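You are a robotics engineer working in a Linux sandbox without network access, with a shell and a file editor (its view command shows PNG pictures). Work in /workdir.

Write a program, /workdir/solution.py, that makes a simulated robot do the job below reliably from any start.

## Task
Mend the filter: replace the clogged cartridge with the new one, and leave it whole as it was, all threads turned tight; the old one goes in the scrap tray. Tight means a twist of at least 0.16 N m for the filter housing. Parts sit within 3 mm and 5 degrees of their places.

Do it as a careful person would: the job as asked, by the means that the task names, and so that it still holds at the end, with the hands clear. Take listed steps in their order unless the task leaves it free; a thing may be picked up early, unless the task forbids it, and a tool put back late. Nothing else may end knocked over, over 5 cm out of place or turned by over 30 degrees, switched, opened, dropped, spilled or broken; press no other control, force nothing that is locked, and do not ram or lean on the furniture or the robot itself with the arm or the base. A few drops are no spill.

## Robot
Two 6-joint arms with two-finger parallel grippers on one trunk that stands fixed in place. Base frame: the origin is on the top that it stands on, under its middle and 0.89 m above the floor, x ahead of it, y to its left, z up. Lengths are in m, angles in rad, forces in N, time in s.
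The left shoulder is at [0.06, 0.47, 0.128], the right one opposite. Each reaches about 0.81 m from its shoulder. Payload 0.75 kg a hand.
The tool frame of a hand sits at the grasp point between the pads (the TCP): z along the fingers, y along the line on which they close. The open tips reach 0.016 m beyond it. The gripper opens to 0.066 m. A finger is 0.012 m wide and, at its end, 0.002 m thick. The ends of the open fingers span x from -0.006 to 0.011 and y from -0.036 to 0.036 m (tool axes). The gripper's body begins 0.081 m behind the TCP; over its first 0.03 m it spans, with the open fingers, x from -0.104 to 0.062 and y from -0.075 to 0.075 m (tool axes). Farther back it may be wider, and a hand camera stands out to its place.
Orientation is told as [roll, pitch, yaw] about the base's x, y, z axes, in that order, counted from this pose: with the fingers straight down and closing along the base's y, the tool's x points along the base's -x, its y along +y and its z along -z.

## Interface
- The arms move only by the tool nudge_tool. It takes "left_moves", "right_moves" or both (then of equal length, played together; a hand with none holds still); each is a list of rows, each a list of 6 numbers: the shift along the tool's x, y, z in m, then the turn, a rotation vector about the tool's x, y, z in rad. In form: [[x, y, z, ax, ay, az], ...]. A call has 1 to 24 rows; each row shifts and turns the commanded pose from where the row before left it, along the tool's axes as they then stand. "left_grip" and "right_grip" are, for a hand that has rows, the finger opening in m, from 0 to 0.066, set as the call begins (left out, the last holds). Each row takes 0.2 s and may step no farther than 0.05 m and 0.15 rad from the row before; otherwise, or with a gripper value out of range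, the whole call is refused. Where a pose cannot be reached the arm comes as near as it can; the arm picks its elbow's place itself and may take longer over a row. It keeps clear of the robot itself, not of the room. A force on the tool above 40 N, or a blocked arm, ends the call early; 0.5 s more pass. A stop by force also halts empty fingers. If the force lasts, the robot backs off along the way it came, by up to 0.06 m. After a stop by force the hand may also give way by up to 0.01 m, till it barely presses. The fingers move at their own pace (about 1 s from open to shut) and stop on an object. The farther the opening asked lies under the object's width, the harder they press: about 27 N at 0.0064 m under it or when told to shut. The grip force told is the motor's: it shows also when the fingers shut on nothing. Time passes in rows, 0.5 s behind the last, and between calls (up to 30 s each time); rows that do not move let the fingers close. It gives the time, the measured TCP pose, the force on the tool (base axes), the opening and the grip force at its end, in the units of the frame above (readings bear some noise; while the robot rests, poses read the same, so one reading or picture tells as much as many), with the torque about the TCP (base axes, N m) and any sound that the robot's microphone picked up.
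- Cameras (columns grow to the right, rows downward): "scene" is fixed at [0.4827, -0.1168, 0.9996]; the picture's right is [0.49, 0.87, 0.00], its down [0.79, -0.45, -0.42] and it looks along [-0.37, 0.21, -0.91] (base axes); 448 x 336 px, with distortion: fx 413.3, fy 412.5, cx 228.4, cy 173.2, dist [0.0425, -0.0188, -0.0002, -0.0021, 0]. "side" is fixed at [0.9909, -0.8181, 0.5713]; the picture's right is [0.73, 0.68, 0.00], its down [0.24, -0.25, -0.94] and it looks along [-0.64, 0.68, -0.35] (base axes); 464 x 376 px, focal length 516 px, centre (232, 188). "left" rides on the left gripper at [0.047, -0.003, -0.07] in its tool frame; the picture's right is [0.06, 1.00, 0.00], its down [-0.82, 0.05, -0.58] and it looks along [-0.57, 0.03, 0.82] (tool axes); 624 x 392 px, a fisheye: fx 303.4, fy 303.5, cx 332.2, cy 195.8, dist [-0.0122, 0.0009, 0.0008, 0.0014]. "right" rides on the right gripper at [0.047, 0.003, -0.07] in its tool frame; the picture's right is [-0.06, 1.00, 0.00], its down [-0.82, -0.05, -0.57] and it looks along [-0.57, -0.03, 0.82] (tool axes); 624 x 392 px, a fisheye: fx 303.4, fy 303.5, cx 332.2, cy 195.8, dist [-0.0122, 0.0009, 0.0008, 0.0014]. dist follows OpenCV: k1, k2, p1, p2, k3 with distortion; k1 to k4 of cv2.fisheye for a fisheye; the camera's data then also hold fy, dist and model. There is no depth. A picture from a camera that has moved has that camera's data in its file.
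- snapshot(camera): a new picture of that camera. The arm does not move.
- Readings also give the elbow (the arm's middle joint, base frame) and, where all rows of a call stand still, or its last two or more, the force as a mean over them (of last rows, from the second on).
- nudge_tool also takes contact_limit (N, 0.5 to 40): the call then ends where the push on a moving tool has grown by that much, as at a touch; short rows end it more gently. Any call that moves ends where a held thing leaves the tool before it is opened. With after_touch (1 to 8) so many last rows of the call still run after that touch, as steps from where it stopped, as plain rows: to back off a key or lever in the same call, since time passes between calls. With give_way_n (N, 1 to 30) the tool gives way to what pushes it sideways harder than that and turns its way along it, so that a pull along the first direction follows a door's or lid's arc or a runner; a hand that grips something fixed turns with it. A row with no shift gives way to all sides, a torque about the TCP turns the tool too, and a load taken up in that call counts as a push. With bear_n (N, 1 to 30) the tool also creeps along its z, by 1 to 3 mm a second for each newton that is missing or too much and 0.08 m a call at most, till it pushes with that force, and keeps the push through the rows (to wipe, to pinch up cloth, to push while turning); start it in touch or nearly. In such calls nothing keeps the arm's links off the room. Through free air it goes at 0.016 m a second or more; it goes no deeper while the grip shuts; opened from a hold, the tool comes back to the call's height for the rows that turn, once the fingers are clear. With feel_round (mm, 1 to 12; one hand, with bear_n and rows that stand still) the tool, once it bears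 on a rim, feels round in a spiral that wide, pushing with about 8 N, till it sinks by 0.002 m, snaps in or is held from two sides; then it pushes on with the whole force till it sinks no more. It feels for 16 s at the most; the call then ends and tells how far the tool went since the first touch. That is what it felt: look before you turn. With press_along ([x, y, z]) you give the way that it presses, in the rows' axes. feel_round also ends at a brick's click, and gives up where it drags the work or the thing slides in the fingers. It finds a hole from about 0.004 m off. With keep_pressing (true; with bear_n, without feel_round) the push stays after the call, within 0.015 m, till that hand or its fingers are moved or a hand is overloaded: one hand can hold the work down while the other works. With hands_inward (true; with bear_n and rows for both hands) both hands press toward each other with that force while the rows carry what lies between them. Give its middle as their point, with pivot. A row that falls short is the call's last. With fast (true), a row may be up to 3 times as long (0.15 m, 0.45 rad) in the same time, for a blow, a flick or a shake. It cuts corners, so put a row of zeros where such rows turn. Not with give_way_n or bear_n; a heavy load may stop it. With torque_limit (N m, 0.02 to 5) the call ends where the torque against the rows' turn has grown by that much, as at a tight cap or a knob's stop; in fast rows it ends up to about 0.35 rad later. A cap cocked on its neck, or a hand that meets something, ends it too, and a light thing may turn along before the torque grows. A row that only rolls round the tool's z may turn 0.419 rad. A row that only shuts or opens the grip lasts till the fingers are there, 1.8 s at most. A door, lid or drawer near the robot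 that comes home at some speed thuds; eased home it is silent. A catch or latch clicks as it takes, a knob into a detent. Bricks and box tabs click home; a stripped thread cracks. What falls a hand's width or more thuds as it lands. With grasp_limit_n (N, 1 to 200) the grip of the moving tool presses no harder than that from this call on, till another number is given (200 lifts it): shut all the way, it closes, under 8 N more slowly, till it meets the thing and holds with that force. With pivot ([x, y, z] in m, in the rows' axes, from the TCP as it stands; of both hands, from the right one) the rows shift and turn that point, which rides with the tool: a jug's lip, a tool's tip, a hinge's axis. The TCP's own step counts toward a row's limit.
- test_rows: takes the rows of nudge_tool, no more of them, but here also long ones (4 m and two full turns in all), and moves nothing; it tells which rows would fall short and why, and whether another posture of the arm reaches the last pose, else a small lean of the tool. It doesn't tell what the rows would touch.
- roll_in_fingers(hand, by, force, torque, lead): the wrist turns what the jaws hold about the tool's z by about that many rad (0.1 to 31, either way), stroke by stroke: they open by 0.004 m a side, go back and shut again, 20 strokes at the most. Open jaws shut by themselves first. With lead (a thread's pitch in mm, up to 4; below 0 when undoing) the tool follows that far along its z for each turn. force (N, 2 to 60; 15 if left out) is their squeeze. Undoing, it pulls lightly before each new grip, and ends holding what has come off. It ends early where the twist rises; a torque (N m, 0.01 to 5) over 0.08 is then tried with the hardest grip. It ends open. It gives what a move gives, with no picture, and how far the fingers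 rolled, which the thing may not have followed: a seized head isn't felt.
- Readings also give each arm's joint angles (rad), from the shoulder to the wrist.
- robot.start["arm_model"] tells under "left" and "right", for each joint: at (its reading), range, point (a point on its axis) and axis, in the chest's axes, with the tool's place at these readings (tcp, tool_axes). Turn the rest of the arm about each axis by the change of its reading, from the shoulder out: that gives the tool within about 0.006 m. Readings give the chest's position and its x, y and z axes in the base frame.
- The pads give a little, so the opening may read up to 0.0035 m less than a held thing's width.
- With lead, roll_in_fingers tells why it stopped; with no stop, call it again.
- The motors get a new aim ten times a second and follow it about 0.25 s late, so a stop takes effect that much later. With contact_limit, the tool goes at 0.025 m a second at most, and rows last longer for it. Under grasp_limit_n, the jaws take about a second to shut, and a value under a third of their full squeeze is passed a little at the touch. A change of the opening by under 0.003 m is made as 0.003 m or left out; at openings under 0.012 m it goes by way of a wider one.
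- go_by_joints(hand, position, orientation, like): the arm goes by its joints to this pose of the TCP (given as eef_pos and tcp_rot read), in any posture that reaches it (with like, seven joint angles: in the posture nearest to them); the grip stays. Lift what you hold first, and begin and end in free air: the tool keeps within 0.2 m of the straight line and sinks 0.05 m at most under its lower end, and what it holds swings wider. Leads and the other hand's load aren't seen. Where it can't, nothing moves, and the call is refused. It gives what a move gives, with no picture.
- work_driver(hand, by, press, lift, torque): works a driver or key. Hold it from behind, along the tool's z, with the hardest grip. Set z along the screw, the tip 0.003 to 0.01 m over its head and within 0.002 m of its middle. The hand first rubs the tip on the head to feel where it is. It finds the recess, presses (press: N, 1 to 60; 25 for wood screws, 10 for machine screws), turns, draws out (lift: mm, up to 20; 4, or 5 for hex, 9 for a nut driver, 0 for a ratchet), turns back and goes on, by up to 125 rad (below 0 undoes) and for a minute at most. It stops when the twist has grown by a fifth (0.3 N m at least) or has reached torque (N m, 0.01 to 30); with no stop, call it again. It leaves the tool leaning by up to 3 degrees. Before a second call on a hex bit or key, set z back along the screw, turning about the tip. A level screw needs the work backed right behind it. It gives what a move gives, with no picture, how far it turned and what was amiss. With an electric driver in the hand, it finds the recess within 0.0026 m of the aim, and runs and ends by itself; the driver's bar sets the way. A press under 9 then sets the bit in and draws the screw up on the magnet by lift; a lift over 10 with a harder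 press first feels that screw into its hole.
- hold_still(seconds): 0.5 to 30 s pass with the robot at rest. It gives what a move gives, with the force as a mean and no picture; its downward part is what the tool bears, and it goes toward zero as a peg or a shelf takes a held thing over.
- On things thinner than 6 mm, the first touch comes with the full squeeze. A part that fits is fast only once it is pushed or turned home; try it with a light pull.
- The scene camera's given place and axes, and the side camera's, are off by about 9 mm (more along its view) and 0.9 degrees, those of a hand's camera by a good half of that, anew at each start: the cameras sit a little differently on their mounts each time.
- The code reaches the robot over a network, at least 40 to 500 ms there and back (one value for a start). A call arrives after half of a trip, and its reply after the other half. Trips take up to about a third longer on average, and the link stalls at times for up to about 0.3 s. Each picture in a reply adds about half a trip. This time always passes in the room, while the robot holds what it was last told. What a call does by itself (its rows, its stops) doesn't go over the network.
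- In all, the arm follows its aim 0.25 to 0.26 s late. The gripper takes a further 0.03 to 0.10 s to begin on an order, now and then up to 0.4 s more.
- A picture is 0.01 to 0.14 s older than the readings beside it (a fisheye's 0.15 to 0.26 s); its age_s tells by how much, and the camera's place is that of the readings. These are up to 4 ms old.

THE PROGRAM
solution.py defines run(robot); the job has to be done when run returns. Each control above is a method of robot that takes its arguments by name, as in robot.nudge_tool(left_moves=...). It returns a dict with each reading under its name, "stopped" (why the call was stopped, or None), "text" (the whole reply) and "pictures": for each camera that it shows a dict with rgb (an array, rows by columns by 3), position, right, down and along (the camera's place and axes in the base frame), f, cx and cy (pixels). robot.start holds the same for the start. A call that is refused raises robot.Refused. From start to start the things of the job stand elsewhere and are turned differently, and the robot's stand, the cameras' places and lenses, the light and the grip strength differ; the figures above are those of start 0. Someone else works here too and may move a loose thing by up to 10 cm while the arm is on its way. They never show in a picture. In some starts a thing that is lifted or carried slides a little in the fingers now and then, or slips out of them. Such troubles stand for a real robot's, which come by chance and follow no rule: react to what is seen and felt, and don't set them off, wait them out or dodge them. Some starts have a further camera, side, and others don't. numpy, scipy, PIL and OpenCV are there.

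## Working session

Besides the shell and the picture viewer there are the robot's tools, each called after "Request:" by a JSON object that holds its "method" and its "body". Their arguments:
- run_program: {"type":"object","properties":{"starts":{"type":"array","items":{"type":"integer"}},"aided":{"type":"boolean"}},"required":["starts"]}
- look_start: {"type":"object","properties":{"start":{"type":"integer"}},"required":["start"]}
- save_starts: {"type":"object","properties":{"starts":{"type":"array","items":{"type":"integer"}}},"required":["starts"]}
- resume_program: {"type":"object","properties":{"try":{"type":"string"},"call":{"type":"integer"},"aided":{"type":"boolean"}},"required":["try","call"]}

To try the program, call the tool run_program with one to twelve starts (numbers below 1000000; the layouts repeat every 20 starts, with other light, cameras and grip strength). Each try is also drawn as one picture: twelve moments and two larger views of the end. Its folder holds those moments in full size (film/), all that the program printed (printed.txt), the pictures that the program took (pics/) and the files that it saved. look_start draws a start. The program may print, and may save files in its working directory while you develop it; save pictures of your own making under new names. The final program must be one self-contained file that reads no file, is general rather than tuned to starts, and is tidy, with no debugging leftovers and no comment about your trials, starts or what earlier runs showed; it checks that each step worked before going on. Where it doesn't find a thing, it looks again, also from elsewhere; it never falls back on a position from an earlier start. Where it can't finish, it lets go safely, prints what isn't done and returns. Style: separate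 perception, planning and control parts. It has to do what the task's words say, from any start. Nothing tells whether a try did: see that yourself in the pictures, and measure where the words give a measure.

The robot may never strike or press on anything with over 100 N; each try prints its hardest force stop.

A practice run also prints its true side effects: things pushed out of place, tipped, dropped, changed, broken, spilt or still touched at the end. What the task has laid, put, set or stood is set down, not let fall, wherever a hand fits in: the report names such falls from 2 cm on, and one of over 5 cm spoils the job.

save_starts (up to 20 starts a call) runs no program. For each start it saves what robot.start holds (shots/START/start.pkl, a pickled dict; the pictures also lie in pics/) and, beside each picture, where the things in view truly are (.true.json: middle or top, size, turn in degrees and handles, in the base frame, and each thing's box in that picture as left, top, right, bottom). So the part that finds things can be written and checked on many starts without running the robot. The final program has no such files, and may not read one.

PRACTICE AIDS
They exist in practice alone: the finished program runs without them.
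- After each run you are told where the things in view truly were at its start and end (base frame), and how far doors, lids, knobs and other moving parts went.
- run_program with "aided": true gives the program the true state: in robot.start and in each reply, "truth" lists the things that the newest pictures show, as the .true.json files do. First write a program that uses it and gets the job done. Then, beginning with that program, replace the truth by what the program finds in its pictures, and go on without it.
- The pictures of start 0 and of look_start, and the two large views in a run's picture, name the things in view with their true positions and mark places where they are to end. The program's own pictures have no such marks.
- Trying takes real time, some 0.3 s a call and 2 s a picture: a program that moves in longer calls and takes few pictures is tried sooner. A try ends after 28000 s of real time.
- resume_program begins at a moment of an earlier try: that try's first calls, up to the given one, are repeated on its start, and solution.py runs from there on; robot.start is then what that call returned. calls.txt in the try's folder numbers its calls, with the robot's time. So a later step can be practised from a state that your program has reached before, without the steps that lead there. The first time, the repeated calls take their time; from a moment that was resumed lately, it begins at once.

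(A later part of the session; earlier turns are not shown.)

```bash
cd /workdir && cat src/b_see.py
```

```text
# ============================================================== perception

CHANNELS = {
    "dark": lambda r, g, b: -100 * np.log(r + g + b + 60),
    "blue": lambda r, g, b: b - r,
    "brown": lambda r, g, b: 0.4 * r + 0.6 * g - b,
}
BLEED = {"dark": 0.55, "blue": 0.4, "brown": 0.3}  # pixels by which blur eats into the darker side of an edge


class View:
    """A picture with the place and axes (rows: right, down, along) of its camera."""

    def __init__(self, picture, origin=None, axes=None):
        self.picture = picture
        self.rgb = cv2.GaussianBlur(np.asarray(picture["rgb"], np.float32), (0, 0), 0.7)
        self.origin = np.array(picture["position"] if origin is None else origin, float)
        self.axes = np.array([picture[k] for k in ("right", "down", "along")] if axes is None else axes, float)
        self.layers = {name: mix(*cv2.split(self.rgb)) for name, mix in CHANNELS.items()}
        self.clear = np.zeros(self.rgb.shape[:2], np.float32)
        self.clear[2:-2, 2:-2] = 1

    def project(self, points):
        x, y, z = np.moveaxis((points - self.origin) @ self.axes.T, -1, 0)
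        lens, k = self.picture, self.picture.get("dist")
        if lens.get("model") == "fisheye":
            radius = np.maximum(np.hypot(x, y), 1e-9)
            angle = np.arctan2(radius, z)
            scale = angle * np.polyval([k[3], k[2], k[1], k[0], 1], np.minimum(angle, 1.4) ** 2) / radius
            x, y = x * scale, y * scale
        else:
            x, y = x / np.maximum(z, 1e-3), y / np.maximum(z, 1e-3)
            if k is not None:
                r2 = np.minimum(x * x + y * y, 1.5)
                scale = np.polyval([k[4], k[1], k[0], 1], r2)
                x, y = (x * scale + 2 * k[2] * x * y + k[3] * (r2 + 2 * x * x),
                        y * scale + k[2] * (r2 + 2 * y * y) + 2 * k[3] * x * y)
        return np.stack([lens["f"] * x + lens["cx"], lens.get("fy", lens["f"]) * y + lens["cy"]], -1)

    @staticmethod
    def sample(image, pixels):
        flat = np.float32(pixels).reshape(-1, 2)
        table = np.resize(flat, (len(flat) // 512 + 1, 512, 2))
        values = cv2.remap(image, table, None, cv2.INTER_LINEAR, borderMode=cv2.BORDER_REPLICATE)
        return values.reshape(-1, *image.shape[2:])[:len(flat)].reshape(pixels.shape[:-1] + image.shape[2:])

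    def shows(self, pixels):
        return self.sample(self.clear, pixels) > 0.99

    def cover(self, polygon, margin):
        """Leave out the part of the picture inside a polygon of pixels, and a margin round it."""
        polygon = np.int32(np.round(np.clip(polygon, -5000, 5000)))
        cv2.fillPoly(self.clear, [polygon], 0)
        cv2.polylines(self.clear, [polygon], True, 0, 2 * margin - 1)

    def edges(self, channel, sign, pixels, normals, reach):
        """Offsets along the normals to where the channel falls (sign 1), rises (-1) or changes (0) most
        steeply, and how steeply."""
        ticks = np.arange(-reach - 1, reach + 1.1, 0.5)
        profile = self.sample(self.layers[channel], pixels[:, None] + ticks[:, None] * normals[:, None])
        signed = profile[:, :-2] - profile[:, 2:]
        fall = sign * signed if sign else np.abs(signed)
        peaks = (fall[:, 1:-1] >= fall[:, :-2]) & (fall[:, 1:-1] > fall[:, 2:])
        ticks, rows = ticks[2:-2], np.arange(len(pixels))
        best = np.argmax(peaks * fall[:, 1:-1] * np.exp(-0.7 * (ticks / reach) ** 2), axis=1)
        before, peak, after = (fall[rows, best + i] for i in range(3))
        shift = 0.25 * (after - before) / np.maximum(2 * peak - before - after, 1e-3)
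        bleed = BLEED[channel] * np.sign(signed[rows, best + 1])
        return ticks[best] + np.clip(shift, -0.25, 0.25) + bleed, peak * peaks[rows, best]


# ---- round parts

@dataclass(frozen=True)
class Contour:
    """An edge of a round part at a depth under its top: the "near" or "far" arc of a circle, or the two
    "sides" from there down to end. The channel is higher inside than outside (sign 1), lower (-1) or either.
    A "band" is a near arc seen from the side; its inside is toward the top."""
    kind: str
    radius: float
    depth: float
    channel: str
    sign: int = 1
    end: float = 0.0
    flutes: float = 0.0


@dataclass(frozen=True)
class Shape:
    """A round part: its outer size, the contours of its head and those of its body, which show its lean."""
    name: str
    radius: float
    length: float
    head: tuple
    body: tuple = ()

    @property
    def contours(self):
        return self.head + self.body


FLUTES = 12
HOUSING = Shape("housing", 0.031, 0.136, (
    Contour("far", 0.0193, 0.0018, "dark", 0, flutes=0.0006),
    Contour("near", 0.0176, 0.0, "dark", -1, flutes=0.0006),
    Contour("sides", 0.0198, 0.005, "dark", end=0.019),
    Contour("near", 0.0193, 0.0222, "dark", flutes=0.0006),
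    Contour("near", 0.0291, 0.0235, "dark", 0),
    Contour("near", 0.031, 0.0288, "dark", 0)), (
    Contour("sides", 0.031, 0.035, "dark", 0, end=0.13),))
NEW = Shape("new cartridge", 0.021, 0.105, (
    Contour("far", 0.0207, 0.001, "blue"),
    Contour("near", 0.0205, 0.0075, "blue")), (
    Contour("near", 0.0205, 0.0903, "blue", -1),
    Contour("sides", 0.0205, 0.02, "blue", -1, end=0.088)))
OLD = Shape("clogged cartridge", 0.021, 0.105, (
    Contour("far", 0.0207, 0.001, "dark", 0),
    Contour("near", 0.0205, 0.0075, "brown", -1)), (
    Contour("near", 0.0205, 0.0903, "brown"),
    Contour("sides", 0.0205, 0.02, "brown", end=0.088)))
NECK = Shape("neck", 0.0275, 0.012, (
    Contour("far", 0.0275, 0.0, "blue"),
    Contour("near", 0.0275, 0.012, "blue")))
FOOT = Shape("housing's foot", 0.031, -0.107, (
    Contour("near", 0.031, 0.0, "blue", -1),), (
    Contour("near", 0.031, -0.107, "dark", 0),
    Contour("sides", 0.031, -0.003, "dark", 0, end=-0.1)))
LYING = {
    HOUSING: replace(HOUSING, head=(
        Contour("band", 0.0193, 0.001, "dark", -1),
        Contour("sides", 0.0198, 0.003, "dark", end=0.019),
        Contour("band", 0.0193, 0.0222, "dark")), body=(
        Contour("band", 0.031, 0.136, "dark", 0),
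        Contour("sides", 0.031, 0.03, "dark", 0, end=0.13))),
    NEW: replace(NEW, head=(
        Contour("band", 0.0205, 0.0075, "blue"),
        Contour("band", 0.0205, 0.0903, "blue", -1),
        Contour("sides", 0.0202, 0.012, "dark", 0, end=0.086)), body=(
        Contour("band", 0.0205, 0.0005, "dark", 0),
        Contour("band", 0.0205, 0.0005, "blue", -1),
        Contour("band", 0.0205, 0.1045, "dark", 0),
        Contour("band", 0.0205, 0.1045, "blue"))),
    OLD: replace(OLD, head=(
        Contour("band", 0.0205, 0.0075, "brown", -1),
        Contour("band", 0.0205, 0.0903, "brown"),
        Contour("sides", 0.0202, 0.012, "brown", end=0.086)), body=(
        Contour("band", 0.0205, 0.0005, "dark", 0),
        Contour("band", 0.0205, 0.1045, "dark", 0)))}


def trace(contour, pose, eye, count):
    """Points on a contour as seen from eye, and their outward directions. pose.top may hold many places."""
    sight = eye - pose.top
    toward = sight - (sight @ pose.axis)[..., None] * pose.axis + 1e-9
    grazing = np.arccos(np.minimum(contour.radius / np.linalg.norm(toward, axis=-1), 1))[..., None]
    share = (np.arange(count) + 0.5) / count
    depth = np.full(count, contour.depth)
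    if contour.kind in ("near", "band"):
        angle = grazing * (2 * share - 1) * 0.92
    elif contour.kind == "far":
        angle = np.pi + (np.pi - grazing) * (2 * share - 1) * 0.97
    else:
        angle = grazing * np.sign(share - 0.5)
        depth = contour.depth + (contour.end - contour.depth) * (2 * share % 1)
    toward = unit(toward)[..., None, :]
    outward = np.cos(angle)[..., None] * toward + np.sin(angle)[..., None] * np.cross(pose.axis, toward)
    radius = contour.radius
    if contour.flutes and pose.spin:
        bearing = np.arctan2(outward[..., 1], outward[..., 0])
        radius = radius + contour.flutes * np.cos(FLUTES * (bearing - pose.spin))[..., None]
    points = pose.top[..., None, :] - depth[:, None] * pose.axis + radius * outward
    return points, np.broadcast_to(-pose.axis, points.shape) if contour.kind == "band" else outward


def hide_part(view, shape, pose, depth=None):
    """Leave out what a part covers in the picture, down to a depth under its top."""
    rims = [trace(Contour(kind, shape.radius, d, ""), pose, view.origin, 20)[0]
            for kind in ("near", "far") for d in (0.0, depth or shape.length)]
    view.cover(cv2.convexHull(np.float32(view.project(np.concatenate(rims))))[:, 0], 2)


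def contrast(view, contours, pose, slack):
    """How well the picture differs from just inside to just outside the contours, from -1 to 1."""
    total, seen = 0.0, 0.0
    for contour in contours:
        points, outward = trace(contour, pose, view.origin, 14)
        inner, outer = view.project(points - slack * outward), view.project(points + slack * outward)
        layer, shown = view.layers[contour.channel], view.shows(outer)
        step = view.sample(layer, inner) - view.sample(layer, outer)
        step = contour.sign * step if contour.sign else np.abs(step)
        total += (step / (np.abs(step) + 25) * shown).sum(-1)
        seen += shown.sum(-1)
    return total / np.maximum(seen, 9 * len(contours))


def fit_contours(view, shape, pose, lean_doubt, height_doubt=0.02):
    """Move a pose till the shape's contours lie on edges of the picture."""
    sideways = np.linalg.svd(pose.axis[None])[2][1:]
    doubt = np.array([0.02, 0.02, height_doubt, lean_doubt, lean_doubt, 0.3])

    def posed(change):
        return Pose(pose.top + change[:3], unit(pose.axis + change[3:5] @ sideways), spin and spin + change[5])

    def traced(change):
        return np.stack([trace(contour, posed(change), view.origin, 48) for contour in shape.contours], 1)

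    change, spin = np.zeros(6), 0.0
    for lap, reach in enumerate((4, 3, 3, 2, 2, 2)):
        points, outward = traced(change)
        pixels = view.project(points)
        axis, top = posed(change).axis, posed(change).top
        along = np.array([axis + 0 * at if contour.kind == "sides" else unit(np.cross(axis, at - top))
                          for contour, at in zip(shape.contours, points)])
        normals = unit((view.project(points + 1e-4 * along) - pixels)[..., ::-1] * [1, -1])
        outside = ((view.project(points + 1e-4 * outward) - pixels) * normals).sum(-1)
        normals *= np.sign(outside)[..., None]
        offsets, strength = np.hstack([view.edges(contour.channel, contour.sign, at, across, reach)
                                       for contour, at, across in zip(shape.contours, pixels, normals)])
        spacing = np.minimum(np.linalg.norm(np.gradient(pixels, axis=1), axis=-1) / 2, 1)
        shown = (spacing * view.shows(pixels)).ravel()
        trust = np.clip((strength - 2) / 8, 0, 1) * shown
        slopes = np.array([((view.project(traced(change + 1e-5 * e)[0]) - pixels) * normals).sum(-1).ravel() / 1e-5
                           for e in np.eye(6)])
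        misses = offsets
        for _ in range(5):
            weighted = slopes * trust / (1 + (misses / (0.3 * reach)) ** 2) ** 2
            step = np.linalg.solve(weighted @ slopes.T + np.diag(doubt ** -2), weighted @ offsets - change / doubt ** 2)
            misses = offsets - step @ slopes
        change += step
        if lap == 1 and shape.contours[0].flutes:
            bearing = np.arctan2(outward[..., 1], outward[..., 0]).ravel()
            fluted = np.repeat([contour.flutes for contour in shape.contours], 48)
            spin = np.angle(np.sum(fluted * trust * misses * np.exp(1j * FLUTES * bearing))) / FLUTES + 2 * np.pi
    agrees = (np.abs(misses) < 0.8) & (strength > 3)
    return replace(posed(change), support=(shown * agrees).sum() / max(shown.sum(), 14 * len(shape.contours)))


def best_fit(poses):
    return max(poses, key=lambda pose: pose.support)


def best_places(scores, places, count, apart):
    """The places with the highest scores, no two of them closer than apart."""
    scores, places, chosen = scores.ravel().copy(), places.reshape(-1, 3), []
    for _ in range(count):
        chosen.append(places[np.argmax(scores)])
        scores[np.linalg.norm(places - chosen[-1], axis=-1) < apart] = -np.inf
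    return chosen


def likely_tops(view, shape, guess, reach, count):
    places = grid(guess.top, reach, 0.002 if reach < 0.05 else 0.003)
    return best_places(contrast(view, shape.head, Pose(places, guess.axis), 0.003), places, count, 0.01)


def search(view, shape, guess, reach, lean_doubt, height_doubt=0.02):
    """The pose of the shape that fits the picture best, with its top within about reach of the guess."""
    leans = unit(grid(guess.axis, 1.5 * lean_doubt, 0.025).reshape(-1, 3))
    poses = [fit_contours(view, shape, guess, lean_doubt, height_doubt)]
    for place in likely_tops(view, shape, guess, reach, 4):
        depths = 1 + np.linspace(-1, 1, 13) * min(0.15, height_doubt / np.linalg.norm(place - view.origin))
        near = view.origin + (grid(place, 0.004, 0.001) - view.origin) * depths[:, None, None, None]
        for top in best_places(contrast(view, shape.head, Pose(near, guess.axis), 0.001), near, 2, 0.01):
            poses.append(fit_contours(view, shape, Pose(top, guess.axis), lean_doubt, height_doubt))
            if shape.body and poses[-1].support < 0.75:
                axis = max(leans, key=lambda lean: contrast(view, shape.contours, Pose(top, lean), 0.0015))
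                poses.append(fit_contours(view, shape, Pose(top, axis), lean_doubt, height_doubt))
        if best_fit(poses).support > 0.65:
            break
    poses = [fit_contours(view, shape, best_fit(poses), lean_doubt, height_doubt)]
    if poses[0].support < 0.55:
        tops = poses[0].top + np.outer([-0.004, -0.002, 0.002, 0.004], unit(poses[0].top - view.origin))
        poses += [fit_contours(view, shape, Pose(top, guess.axis), lean_doubt, height_doubt) for top in tops]
    return best_fit(poses)


def search_in_fingers(view, shape, pos, rot):
    """The pose that fits best for a part that has slid or tipped between the fingers of a tool at (pos, rot)."""
    tops = grid([0.0, 0.0, 0.0], 0.014, 0.001).reshape(-1, 3)[:, [0, 2, 1]] @ rot.T + pos
    guesses = []
    for tilt in np.arange(-0.7, 0.71, 0.05):
        axis = rot @ [np.sin(tilt), 0, -np.cos(tilt)]
        scores = contrast(view, shape.contours, Pose(tops, axis), 0.001)
        guesses.append(Pose(tops[np.argmax(scores)], axis, support=scores.max()))
    guesses.sort(key=lambda guess: -guess.support)
    return best_fit(fit_contours(view, shape, guess, 0.04, 0.004) for guess in guesses[:6])


def fit_fallen(view, shape, middles, slant, count):
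    """The pose that fits best for a part whose axis rises at about a slant, with its middle over one of some places."""
    middles, guesses = middles * [1, 1, 0] + (shape.radius + 0.003 + shape.length / 2 * np.sin(slant)) * UP, []
    for yaw in np.arange(0, 2 * np.pi, 0.2):
        axis = np.cos(slant) * heading(yaw) + np.sin(slant) * UP
        tops = middles.reshape(-1, 3) + shape.length / 2 * axis
        scores = contrast(view, shape.head, Pose(tops, axis), 0.004)
        guesses.append(Pose(tops[np.argmax(scores)], axis, support=scores.max()))
    guesses.sort(key=lambda guess: -guess.support)
    return best_fit(search(view, shape, guess, 0.004, 0.08, 0.01) for guess in guesses[:count])


def search_lying(view, shape, middles):
    """The pose that fits best for a part that lies on its side, either way round, or leans on something."""
    shape = LYING[shape]
    flat = fit_fallen(view, shape, middles, 0.0, 6)
    both_ways = flat, Pose(flat.below(shape.length - 0.007), -flat.axis)
    return best_fit([flat, fit_fallen(view, shape, middles, 0.7, 3)]
                    + [fit_contours(view, shape, guess, 0.15) for guess in both_ways])


# ---- the hand's own fingers

FINGER_OUTLINE = np.array([[0.012, 0.007, 0.0012], [0.0092, 0, 0.016], [-0.0012, 0, 0.016], [-0.0042, 0, -0.0036]])


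def finger_outlines(gap):
    """Both fingertips as the hand's camera sees them, in tool axes: back, end and inner edge."""
    return np.array([(FINGER_OUTLINE + [0, gap / 2, 0]) * [1, side, 1] for side in (-1, 1)])


def hide_fingers(view, outlines):
    for back, corner, heel, inner in view.project(outlines):
        beyond = corner + unit(back - corner) * 600
        view.cover([beyond, corner, heel, heel + unit(inner - heel) * 600, beyond + [0, 600]], 3)


def seat_camera(view, gap):
    """Where the fingertips show that a hand's camera really sits: its place and axes, like the view's in
    tool axes, and how well the worst edges agree with them."""
    corners = finger_outlines(gap)
    points = corners[:, :-1, None] + np.linspace(0.15, 0.85, 10)[:, None] * np.diff(corners, axis=1)[:, :, None]
    normals = unit(np.diff(view.project(corners), axis=1)[..., ::-1] * [1, -1]) * np.array([1, -1])[:, None, None]
    points, normals = points.reshape(-1, 3), np.repeat(normals.reshape(-1, 2), 10, axis=0)
    shifts = grid(np.zeros(3), 0.014, 0.001) + np.arange(-0.016, 0.017, 0.002)[:, None, None, None] * UP
    pixels, layer = view.project(points[::3] - shifts.reshape(-1, 1, 3)), view.layers["dark"]
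    step = view.sample(layer, pixels - 3 * normals[::3]) - view.sample(layer, pixels + 3 * normals[::3])
    seat = np.r_[shifts.reshape(-1, 3)[np.argmax((step / (np.abs(step) + 25)).sum(-1))], 0, 0, 0]

    def seen_from(change):
        return view.project((points - view.origin - change[:3]) @ turn(change[3:]) + view.origin)

    def misses(change):
        return np.r_[((seen_from(change) - found) * normals).sum(-1) * (strength > 8), change[3:] * [200, 200, 40]]

    for reach in (5, 3, 2):
        pixels = seen_from(seat)
        offsets, strength = view.edges("dark", 1, pixels, normals, reach)
        found = pixels + offsets[:, None] * normals
        seat = least_squares(misses, seat, loss="soft_l1", f_scale=0.7, x_scale=0.001).x
    agrees = (np.abs(misses(seat)[:-3]) < 1.2) & (strength > 8)
    return view.origin + seat[:3], view.axes @ turn(seat[3:]).T, np.sort(agrees.reshape(6, -1).mean(-1))[:2].mean()


# ---- the counter, seen from above

CELL = 0.004
COUNTER = grid([0.16, 0.0, 0.0], 0.48, CELL)[60:-60]
SCRAP_TRAY = ("red", (0.17, 0.13), 0.02)  # colour, size and mean height
SPARES_TRAY = ("blue", (0.16, 0.12), 0.006)


def from_above(view, height):
    """Masks over COUNTER, at a height, of what a picture shows there."""
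    pixels = view.project(COUNTER + height * UP)
    rgb, shown = view.sample(view.rgb, pixels) + 5, view.shows(pixels)
    light = shown & (rgb.min(-1) > 0.65 * rgb.max(-1)) & (rgb.max(-1) > 90)
    rgb /= np.median(rgb[light], axis=0) if light.any() else 255
    r, g, b = cv2.split(rgb)
    level = cv2.GaussianBlur(np.log(g), (0, 0), 0.6)
    rough = np.abs(level - cv2.medianBlur(level, 5)) + np.hypot(*np.gradient(level))
    return {"shown": shown,
            "red": shown & (r > 1.8 * g) & (r > 0.25),
            "blue": shown & (b > 1.5 * r) & (b - r > 0.2),
            "bare": shown & (rgb.min(-1) > 0.72 * rgb.max(-1)) & (g > 0.55) & (rough < 0.06)}


def find_tray(views, colour, size, height):
    """The middle of a tray's floor, or None where the pictures don't show enough of it."""
    votes = np.zeros(COUNTER.shape[:2], np.float32)
    for view in views:
        masks = from_above(view, height)
        votes += masks[colour] * 1.0 - masks["bare"]
    votes, patch, fits = np.clip(votes, -1, 1), grid(np.zeros(3), 0.13, CELL), []
    for yaw in np.arange(0, np.pi, 0.1):
        beyond = (np.abs(patch @ turn(yaw * UP))[..., :2] - np.array(size) / 2).max(-1)
        inside = np.float32(beyond < 0)
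        scores = cv2.filter2D(votes, -1, inside / inside.sum(), borderType=cv2.BORDER_CONSTANT)
        fits.append((scores.max(), COUNTER.reshape(-1, 3)[np.argmax(scores)]))
    score, middle = max(fits, key=lambda fit: fit[0])
    return middle if score > 0.4 else None


def room_on_counter(views):
    """For each place of COUNTER, how far the pictures show bare counter all round it."""
    bare = np.any([from_above(view, 0.0)["bare"] for view in views], axis=0)
    return cv2.distanceTransform(np.pad(np.uint8(bare), 1), cv2.DIST_L2, 5)[1:-1, 1:-1] * CELL
```

```bash
cd /workdir && for s in 0 1 2 3 5 6 8 9 12 13 16 17; do echo "=== $s"; cat runs/048_start$s/printed.txt | cut -c1-150; done; grep -h "feel_down" runs/048_start*/trace.txt | grep STOP | cut -c1-200 | head -70
```

```text
=== 0
housing result: None
new cartridge result: None
calls 182 pics 43 t 359.6
=== 1
housing result: None
trouble at call 170 the new cartridge can't be found
trouble at call 213 the new cartridge lies where the hand can't get at it
trouble at call 255 the new cartridge lies where the hand can't get at it
trouble at call 297 the new cartridge lies where the hand can't get at it
trouble at call 339 the new cartridge lies where the hand can't get at it
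trouble at call 381 the new cartridge lies where the hand can't get at it
trouble at call 423 the new cartridge lies where the hand can't get at it
trouble at call 465 the new cartridge lies where the hand can't get at it
trouble at call 507 the new cartridge lies where the hand can't get at it
trouble at call 549 the new cartridge lies where the hand can't get at it
new cartridge result: the new cartridge lies where the hand can't get at it
calls 555 pics 96 t 2293.2
=== 2
trouble at call 145 the housing can't be found
trouble at call 195 the housing can't be found
trouble at call 244 the housing can't be found
trouble at call 296 the housing can't be found
trouble at call 332 the left arm was stopped: out of reach
trouble at call 348 the housing can't be found
trouble at call 383 the fingers have missed the housing
housing result: None
trouble at call 479 the new cartridge can't be found
new cartridge result: None
calls 544 pics 125 t 1956.4
=== 3
trouble at call 140 the housing can't be found
housing result: None
trouble at call 232 the new cartridge can't be found
trouble at call 275 the new cartridge lies where the hand can't get at it
trouble at call 317 the new cartridge lies where the hand can't get at it
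trouble at call 359 the new cartridge lies where the hand can't get at it
trouble at call 401 the new cartridge lies where the hand can't get at it
trouble at call 443 the new cartridge lies where the hand can't get at it
trouble at call 485 the new cartridge lies where the hand can't get at it
trouble at call 527 the new cartridge lies where the hand can't get at it
trouble at call 569 the new cartridge lies where the hand can't get at it
trouble at call 611 the new cartridge lies where the hand can't get at it
new cartridge result: the new cartridge lies where the hand can't get at it
calls 617 pics 108 t 2656.4
=== 5
trouble at call 128 the housing can't be found
trouble at call 182 the housing can't be found
trouble at call 233 the housing can't be found
trouble at call 284 the housing can't be found
housing result: None
trouble at call 374 the new cartridge can't be found
trouble at call 430 the new cartridge can't be found
new cartridge result: None
calls 498 pics 91 t 1705.9
=== 6
trouble at call 123 the housing can't be found
trouble at call 173 the housing can't be found
trouble at call 224 the housing can't be found
trouble at call 275 the housing can't be found
housing result: None
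trouble at call 368 the new cartridge can't be found
trouble at call 413 the new cartridge can't be found
trouble at call 454 the new cartridge can't be found
trouble at call 501 the new cartridge can't be found
trouble at call 548 the new cartridge can't be found
trouble at call 589 the new cartridge can't be found
trouble at call 631 the fingers have missed the new cartridge
trouble at call 639 the right arm was stopped: out of reach
trouble at call 645 the right arm was stopped: out of reach
trouble at call 651 the right arm was stopped: out of reach
new cartridge result: the right arm was stopped: out of reach
Traceback (most recent call last):
  File "solution.py", line 850, in travel
    arm.go(pos, rot)
    ~~~~~~^^^^^^^^^^
  File "solution.py", line 657, in go
    return self.follow([joints - self.offsets for joints in path[1:]], **options)
           ~~~~~~~~~~~^^^^^^^^^^^^^^^^^^^^^^^^^^^^^^^^^^^^^^^^^^^^^^^^^^^^^^^^^^^
  File "solution.py", line 636, in follow
    raise Trouble(f"the {self.side} arm was stopped: {stopped}")
<run_path>.Trouble: the right arm was stopped: out of reach
calls 656 pics 139 t 2756.1
=== 8
trouble at call 142 the housing can't be found
trouble at call 196 the housing can't be found
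housing result: None
new cartridge result: None
calls 297 pics 58 t 886.8
=== 9
trouble at call 146 the housing can't be found
trouble at call 192 the housing can't be found
trouble at call 238 the housing can't be found
trouble at call 288 the housing can't be found
trouble at call 332 the housing can't be found
trouble at call 378 the housing can't be found
trouble at call 431 the housing can't be found
trouble at call 490 the housing can't be found
trouble at call 527 the right arm was stopped: out of reach
trouble at call 533 the right arm was stopped: out of reach
housing result: the right arm was stopped: out of reach
drop failed the right arm was stopped: out of reach
trouble at call 538 the right arm was stopped: out of reach
Traceback (most recent call last):
  File "solution.py", line 850, in travel
    arm.go(pos, rot)
    ~~~~~~^^^^^^^^^^
  File "solution.py", line 657, in go
    return self.follow([joints - self.offsets for joints in path[1:]], **options)
           ~~~~~~~~~~~^^^^^^^^^^^^^^^^^^^^^^^^^^^^^^^^^^^^^^^^^^^^^^^^^^^^^^^^^^^
  File "solution.py", line 636, in follow
    raise Trouble(f"the {self.side} arm was stopped: {stopped}")
<run_path>.Trouble: the right arm was stopped: out of reach

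During handling of the above exception, another exception occurred:

Traceback (most recent call last):
  File "solution.py", line 850, in travel
    arm.go(pos, rot)
    ~~~~~~^^^^^^^^^^
  File "solution.py", line 657, in go
    return self.follow([joints - self.offsets for joints in path[1:]], **options)
           ~~~~~~~~~~~^^^^^^^^^^^^^^^^^^^^^^^^^^^^^^^^^^^^^^^^^^^^^^^^^^^^^^^^^^^
  File "solution.py", line 636, in follow
    raise Trouble(f"the {self.side} arm was stopped: {stopped}")
<run_path>.Trouble: the right arm was stopped: out of reach
calls 543 pics 130 t 2241.8
=== 12
trouble at call 147 the housing can't be found
housing result: None
trouble at call 242 the new cartridge can't be found
new cartridge result: None
calls 310 pics 72 t 823.6
=== 13
housing result: None
new cartridge result: None
calls 167 pics 39 t 300.7
=== 16
trouble at call 143 the housing can't be found
trouble at call 199 the housing can't be found
housing result: None
trouble at call 290 the new cartridge can't be found
new cartridge result: None
calls 361 pics 76 t 1062.6
=== 17
housing result: None
trouble at call 176 the new cartridge can't be found
trouble at call 217 the new cartridge lies where the hand can't get at it
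trouble at call 259 the new cartridge lies where the hand can't get at it
trouble at call 301 the new cartridge lies where the hand can't get at it
trouble at call 343 the new cartridge lies where the hand can't get at it
trouble at call 385 the new cartridge lies where the hand can't get at it
trouble at call 427 the new cartridge lies where the hand can't get at it
trouble at call 479 the new cartridge can't be found
new cartridge result: None
calls 545 pics 99 t 2222.0
#199 t454 r find_lying/feel_down/go n20  {'contact_limit': 16} p [152.7, -142.0, 161.3] gap 66.0 Fz -3.6 Tz 0.09 STOP stopped in row 14 (right hand): the force on the tool changed by as much as was as
#205 t485 r take_lying/feel_down/go n35  {'contact_limit': 16} p [195.0, -119.0, 199.7] gap 66.0 Fz -3.1 Tz -0.12 STOP stopped in row 10 (right hand): the force on the tool changed by as much as was a
#209 t495 r take_lying/feel_down/go n35  {'contact_limit': 16} p [192.5, -119.4, 199.0] gap 66.0 Fz -2.5 Tz -0.02 STOP stopped in row 11 (right hand): the force on the tool changed by as much as was a
#213 t504 r take_lying/feel_down/go n35  {'contact_limit': 16} p [192.9, -118.0, 207.1] gap 66.0 Fz -1.8 Tz 0.06 STOP stopped in row 10 (right hand): the force on the tool changed by as much as was as
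#241 t679 r find_lying/feel_down/go n20  {'contact_limit': 16} p [151.5, -144.0, 158.9] gap 66.0 Fz -2.4 Tz 0.07 STOP stopped in row 14 (right hand): the force on the tool changed by as much as was as
#247 t711 r take_lying/feel_down/go n35  {'contact_limit': 16} p [195.0, -121.2, 199.8] gap 66.0 Fz -3.4 Tz -0.11 STOP stopped in row 11 (right hand): the force on the tool changed by as much as was a
#251 t721 r take_lying/feel_down/go n35  {'contact_limit': 16} p [195.7, -119.0, 209.5] gap 66.0 Fz -3.7 Tz -0.00 STOP stopped in row 10 (right hand): the force on the tool changed by as much as was a
#255 t730 r take_lying/feel_down/go n35  {'contact_limit': 16} p [193.7, -117.9, 207.8] gap 66.0 Fz -2.6 Tz 0.06 STOP stopped in row 10 (right hand): the force on the tool changed by as much as was as
#283 t882 r find_lying/feel_down/go n20  {'contact_limit': 16} p [149.4, -141.8, 157.9] gap 66.0 Fz -2.7 Tz 0.11 STOP stopped in row 14 (right hand): the force on the tool changed by as much as was as
#289 t914 r take_lying/feel_down/go n35  {'contact_limit': 16} p [194.7, -119.7, 199.5] gap 66.0 Fz -3.4 Tz -0.13 STOP stopped in row 11 (right hand): the force on the tool changed by as much as was a
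#293 t923 r take_lying/feel_down/go n35  {'contact_limit': 16} p [195.7, -119.7, 209.3] gap 66.0 Fz -4.3 Tz -0.09 STOP stopped in row 9 (right hand): the force on the tool changed by as much as was as
#297 t932 r take_lying/feel_down/go n35  {'contact_limit': 16} p [193.7, -119.4, 207.3] gap 66.0 Fz -2.9 Tz 0.08 STOP stopped in row 10 (right hand): the force on the tool changed by as much as was as
#325 t1091 r find_lying/feel_down/go n20  {'contact_limit': 16} p [150.9, -141.6, 159.5] gap 66.0 Fz -3.1 Tz 0.11 STOP stopped in row 14 (right hand): the force on the tool changed by as much as was a
#331 t1122 r take_lying/feel_down/go n35  {'contact_limit': 16} p [194.0, -119.6, 199.9] gap 66.0 Fz -2.8 Tz -0.12 STOP stopped in row 11 (right hand): the force on the tool changed by as much as was 
#335 t1131 r take_lying/feel_down/go n35  {'contact_limit': 16} p [192.8, -119.8, 199.4] gap 66.0 Fz -3.8 Tz -0.01 STOP stopped in row 11 (right hand): the force on the tool changed by as much as was 
#339 t1141 r take_lying/feel_down/go n35  {'contact_limit': 16} p [193.9, -118.2, 207.9] gap 66.0 Fz -2.2 Tz 0.05 STOP stopped in row 10 (right hand): the force on the tool changed by as much as was a
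#367 t1313 r find_lying/feel_down/go n20  {'contact_limit': 16} p [147.7, -142.1, 154.6] gap 66.0 Fz -2.7 Tz 0.08 STOP stopped in row 14 (right hand): the force on the tool changed by as much as was a
#373 t1347 r take_lying/feel_down/go n35  {'contact_limit': 16} p [193.3, -120.6, 198.0] gap 66.0 Fz -3.6 Tz -0.11 STOP stopped in row 11 (right hand): the force on the tool changed by as much as was 
#377 t1357 r take_lying/feel_down/go n35  {'contact_limit': 16} p [192.6, -117.9, 199.5] gap 66.0 Fz -2.5 Tz 0.02 STOP stopped in row 11 (right hand): the force on the tool changed by as much as was a
#381 t1366 r take_lying/feel_down/go n35  {'contact_limit': 16} p [193.9, -119.4, 208.0] gap 66.0 Fz -3.2 Tz 0.04 STOP stopped in row 10 (right hand): the force on the tool changed by as much as was a
#409 t1543 r find_lying/feel_down/go n20  {'contact_limit': 16} p [150.1, -141.8, 158.3] gap 66.0 Fz -2.5 Tz 0.07 STOP stopped in row 14 (right hand): the force on the tool changed by as much as was a
#415 t1579 r take_lying/feel_down/go n35  {'contact_limit': 16} p [194.4, -120.0, 199.3] gap 66.0 Fz -3.8 Tz -0.10 STOP stopped in row 11 (right hand): the force on the tool changed by as much as was 
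#419 t1589 r take_lying/feel_down/go n35  {'contact_limit': 16} p [192.8, -119.8, 199.2] gap 66.0 Fz -2.1 Tz -0.03 STOP stopped in row 11 (right hand): the force on the tool changed by as much as was 
#423 t1598 r take_lying/feel_down/go n35  {'contact_limit': 16} p [193.7, -118.7, 207.7] gap 66.0 Fz -3.6 Tz 0.05 STOP stopped in row 10 (right hand): the force on the tool changed by as much as was a
#451 t1776 r find_lying/feel_down/go n20  {'contact_limit': 16} p [150.9, -141.4, 159.7] gap 66.0 Fz -1.8 Tz -0.00 STOP stopped in row 14 (right hand): the force on the tool changed by as much as was 
#457 t1806 r take_lying/feel_down/go n35  {'contact_limit': 16} p [193.5, -118.6, 198.5] gap 66.0 Fz -3.6 Tz -0.14 STOP stopped in row 11 (right hand): the force on the tool changed by as much as was 
#461 t1816 r take_lying/feel_down/go n35  {'contact_limit': 16} p [192.3, -117.7, 199.0] gap 66.0 Fz -1.7 Tz -0.08 STOP stopped in row 11 (right hand): the force on the tool changed by as much as was 
#465 t1825 r take_lying/feel_down/go n35  {'contact_limit': 16} p [193.7, -117.6, 207.7] gap 66.0 Fz -3.1 Tz 0.07 STOP stopped in row 10 (right hand): the force on the tool changed by as much as was a
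#493 t2002 r find_lying/feel_down/go n20  {'contact_limit': 16} p [150.2, -143.8, 157.4] gap 66.0 Fz -3.0 Tz 0.04 STOP stopped in row 15 (right hand): the force on the tool changed by as much as was a
#499 t2038 r take_lying/feel_down/go n35  {'contact_limit': 16} p [195.1, -120.9, 199.9] gap 66.0 Fz -3.1 Tz -0.16 STOP stopped in row 11 (right hand): the force on the tool changed by as much as was 
#503 t2047 r take_lying/feel_down/go n35  {'contact_limit': 16} p [192.6, -120.5, 199.4] gap 66.0 Fz -2.6 Tz -0.00 STOP stopped in row 11 (right hand): the force on the tool changed by as much as was 
#507 t2057 r take_lying/feel_down/go n35  {'contact_limit': 16} p [193.9, -118.1, 207.9] gap 66.0 Fz -2.6 Tz 0.05 STOP stopped in row 10 (right hand): the force on the tool changed by as much as was a
#535 t2232 r find_lying/feel_down/go n20  {'contact_limit': 16} p [149.6, -142.3, 156.2] gap 66.0 Fz -3.0 Tz 0.08 STOP stopped in row 14 (right hand): the force on the tool changed by as much as was a
#541 t2265 r take_lying/feel_down/go n35  {'contact_limit': 16} p [194.2, -121.1, 199.4] gap 66.0 Fz -3.2 Tz -0.14 STOP stopped in row 11 (right hand): the force on the tool changed by as much as was 
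#545 t2275 r take_lying/feel_down/go n35  {'contact_limit': 16} p [192.5, -120.3, 199.1] gap 66.0 Fz -2.0 Tz 0.02 STOP stopped in row 11 (right hand): the force on the tool changed by as much as was a
#549 t2284 r take_lying/feel_down/go n35  {'contact_limit': 16} p [194.5, -119.4, 208.7] gap 66.0 Fz -2.9 Tz 0.12 STOP stopped in row 10 (right hand): the force on the tool changed by as much as was a
#180 t420 r take_lying/feel_down/go n34  {'contact_limit': 16} p [-3.2, -291.5, 55.8] gap 66.0 Fz 4.6 Tz -0.07 STOP out of reach ["right joints allow a turn about the tool's z of: [0.0, -0.349]"]
#209 t487 r take_lying/feel_down/go n33  {'contact_limit': 16} p [122.4, -140.6, 113.2] gap 65.6 Fz -1.3 Tz -0.07 STOP stopped in row 20 (right hand): the force on the tool changed by as much as was a
#213 t500 r take_lying/feel_down/go n33  {'contact_limit': 16} p [121.9, -145.2, 119.3] gap 65.6 Fz -1.8 Tz -0.04 STOP stopped in row 20 (right hand): the force on the tool changed by as much as was a
#217 t514 r take_lying/feel_down/go n33  {'contact_limit': 16} p [118.6, -148.6, 119.1] gap 65.6 Fz -1.7 Tz -0.07 STOP stopped in row 19 (right hand): the force on the tool changed by as much as was a
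#251 t726 r take_lying/feel_down/go n32  {'contact_limit': 16} p [119.1, -144.5, 112.4] gap 65.6 Fz -2.1 Tz 0.09 STOP stopped in row 20 (right hand): the force on the tool changed by as much as was as
#255 t739 r take_lying/feel_down/go n32  {'contact_limit': 16} p [118.0, -145.7, 117.6] gap 65.6 Fz -0.8 Tz 0.06 STOP stopped in row 20 (right hand): the force on the tool changed by as much as was as
#259 t752 r take_lying/feel_down/go n32  {'contact_limit': 16} p [117.0, -146.3, 119.5] gap 65.6 Fz -1.9 Tz -0.12 STOP stopped in row 19 (right hand): the force on the tool changed by as much as was a
#293 t949 r take_lying/feel_down/go n32  {'contact_limit': 16} p [116.2, -143.3, 108.7] gap 65.6 Fz -1.2 Tz 0.13 STOP stopped in row 21 (right hand): the force on the tool changed by as much as was as
#297 t962 r take_lying/feel_down/go n32  {'contact_limit': 16} p [119.2, -143.7, 118.6] gap 65.6 Fz -1.9 Tz 0.09 STOP stopped in row 20 (right hand): the force on the tool changed by as much as was as
#301 t976 r take_lying/feel_down/go n32  {'contact_limit': 16} p [119.0, -146.8, 121.9] gap 65.6 Fz 0.0 Tz -0.12 STOP stopped in row 19 (right hand): the force on the tool changed by as much as was as
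#335 t1176 r take_lying/feel_down/go n32  {'contact_limit': 16} p [115.6, -143.2, 108.5] gap 65.6 Fz -1.5 Tz 0.09 STOP stopped in row 21 (right hand): the force on the tool changed by as much as was a
#339 t1190 r take_lying/feel_down/go n32  {'contact_limit': 16} p [118.4, -147.8, 119.3] gap 65.6 Fz -1.2 Tz 0.05 STOP stopped in row 20 (right hand): the force on the tool changed by as much as was a
#343 t1204 r take_lying/feel_down/go n32  {'contact_limit': 16} p [118.8, -147.7, 120.8] gap 65.6 Fz -0.6 Tz -0.10 STOP stopped in row 19 (right hand): the force on the tool changed by as much as was 
#377 t1415 r take_lying/feel_down/go n31  {'contact_limit': 16} p [116.0, -142.9, 108.9] gap 65.6 Fz -1.3 Tz 0.10 STOP stopped in row 20 (right hand): the force on the tool changed by as much as was a
#381 t1429 r take_lying/feel_down/go n32  {'contact_limit': 16} p [117.3, -146.9, 118.1] gap 65.6 Fz -0.4 Tz 0.07 STOP stopped in row 20 (right hand): the force on the tool changed by as much as was a
#385 t1442 r take_lying/feel_down/go n31  {'contact_limit': 16} p [118.7, -149.2, 121.0] gap 65.6 Fz 0.7 Tz -0.11 STOP stopped in row 19 (right hand): the force on the tool changed by as much as was a
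#419 t1660 r take_lying/feel_down/go n31  {'contact_limit': 16} p [115.7, -146.9, 107.0] gap 65.6 Fz -2.7 Tz 0.00 STOP stopped in row 20 (right hand): the force on the tool changed by as much as was a
#423 t1673 r take_lying/feel_down/go n32  {'contact_limit': 16} p [118.0, -146.3, 118.2] gap 65.6 Fz -0.9 Tz 0.08 STOP stopped in row 20 (right hand): the force on the tool changed by as much as was a
#427 t1687 r take_lying/feel_down/go n32  {'contact_limit': 16} p [118.4, -147.2, 121.7] gap 65.6 Fz -0.9 Tz -0.15 STOP stopped in row 19 (right hand): the force on the tool changed by as much as was 
#461 t1897 r take_lying/feel_down/go n31  {'contact_limit': 16} p [117.6, -143.3, 109.5] gap 65.6 Fz -1.1 Tz 0.11 STOP stopped in row 20 (right hand): the force on the tool changed by as much as was a
#183 t425 l find_lying/feel_down/go n8  {'contact_limit': 16} p [394.1, 22.7, 227.0] gap 65.5 Fz -3.2 Tz 0.02 STOP stopped in row 5 (left hand): the force on the tool changed by as much as was asked; 
#233 t668 l find_lying/feel_down/go n9  {'contact_limit': 16} p [392.6, 20.7, 231.1] gap 65.5 Fz -1.4 Tz -0.04 STOP stopped in row 2 (left hand): the force on the tool changed by as much as was asked;
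#267 t743 r take_lying/feel_down/go n35  {'contact_limit': 16} p [181.5, -352.5, 58.0] gap 65.3 Fz 5.7 Tz 0.14 STOP out of reach ["right joints allow a turn about the tool's z of: [0.175, 0.0]"]
#271 t757 r take_lying/feel_down/go n35  {'contact_limit': 16} p [176.9, -355.7, 96.3] gap 65.8 Fz 3.3 Tz 0.01 STOP out of reach ["right joints allow a turn about the tool's z of: [1.745, 0.0]"]
#275 t771 r take_lying/feel_down/go n35  {'contact_limit': 16} p [176.5, -352.6, 103.0] gap 65.8 Fz 3.5 Tz -0.09 STOP out of reach ["right joints allow a turn about the tool's z of: [0.0, -2.269]"]
#309 t958 r take_lying/feel_down/go n35  {'contact_limit': 16} p [182.4, -353.6, 58.5] gap 65.3 Fz 6.5 Tz 0.20 STOP out of reach ["right joints allow a turn about the tool's z of: [0.175, 0.0]"]
#313 t973 r take_lying/feel_down/go n35  {'contact_limit': 16} p [176.6, -357.3, 98.0] gap 65.8 Fz 2.7 Tz -0.08 STOP out of reach ["right joints allow a turn about the tool's z of: [1.745, 0.0]"]
#317 t986 r take_lying/feel_down/go n35  {'contact_limit': 16} p [176.0, -354.1, 102.6] gap 65.8 Fz 3.9 Tz -0.09 STOP out of reach ["right joints allow a turn about the tool's z of: [0.0, -2.094]"]
#351 t1179 r take_lying/feel_down/go n35  {'contact_limit': 16} p [180.3, -353.4, 60.9] gap 65.3 Fz 5.4 Tz 0.11 STOP out of reach ["right joints allow a turn about the tool's z of: [0.175, 0.0]"]
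#355 t1194 r take_lying/feel_down/go n35  {'contact_limit': 16} p [176.7, -355.1, 96.4] gap 65.8 Fz 3.7 Tz -0.07 STOP out of reach ["right joints allow a turn about the tool's z of: [1.745, 0.0]"]
#359 t1208 r take_lying/feel_down/go n35  {'contact_limit': 16} p [176.6, -353.3, 102.5] gap 65.8 Fz 3.1 Tz -0.08 STOP out of reach ["right joints allow a turn about the tool's z of: [0.0, -2.269]"]
#393 t1415 r take_lying/feel_down/go n35  {'contact_limit': 16} p [181.9, -353.4, 58.0] gap 65.3 Fz 5.6 Tz 0.06 STOP out of reach ["right joints allow a turn about the tool's z of: [0.175, 0.0]"]
#397 t1430 r take_lying/feel_down/go n35  {'contact_limit': 16} p [176.3, -355.1, 96.8] gap 65.8 Fz 3.4 Tz 0.12 STOP out of reach ["right joints allow a turn about the tool's z of: [1.745, 0.0]"]
#401 t1443 r take_lying/feel_down/go n35  {'contact_limit': 16} p [176.0, -354.6, 103.0] gap 65.8 Fz 4.2 Tz -0.09 STOP out of reach ["right joints allow a turn about the tool's z of: [0.0, -2.094]"]
```

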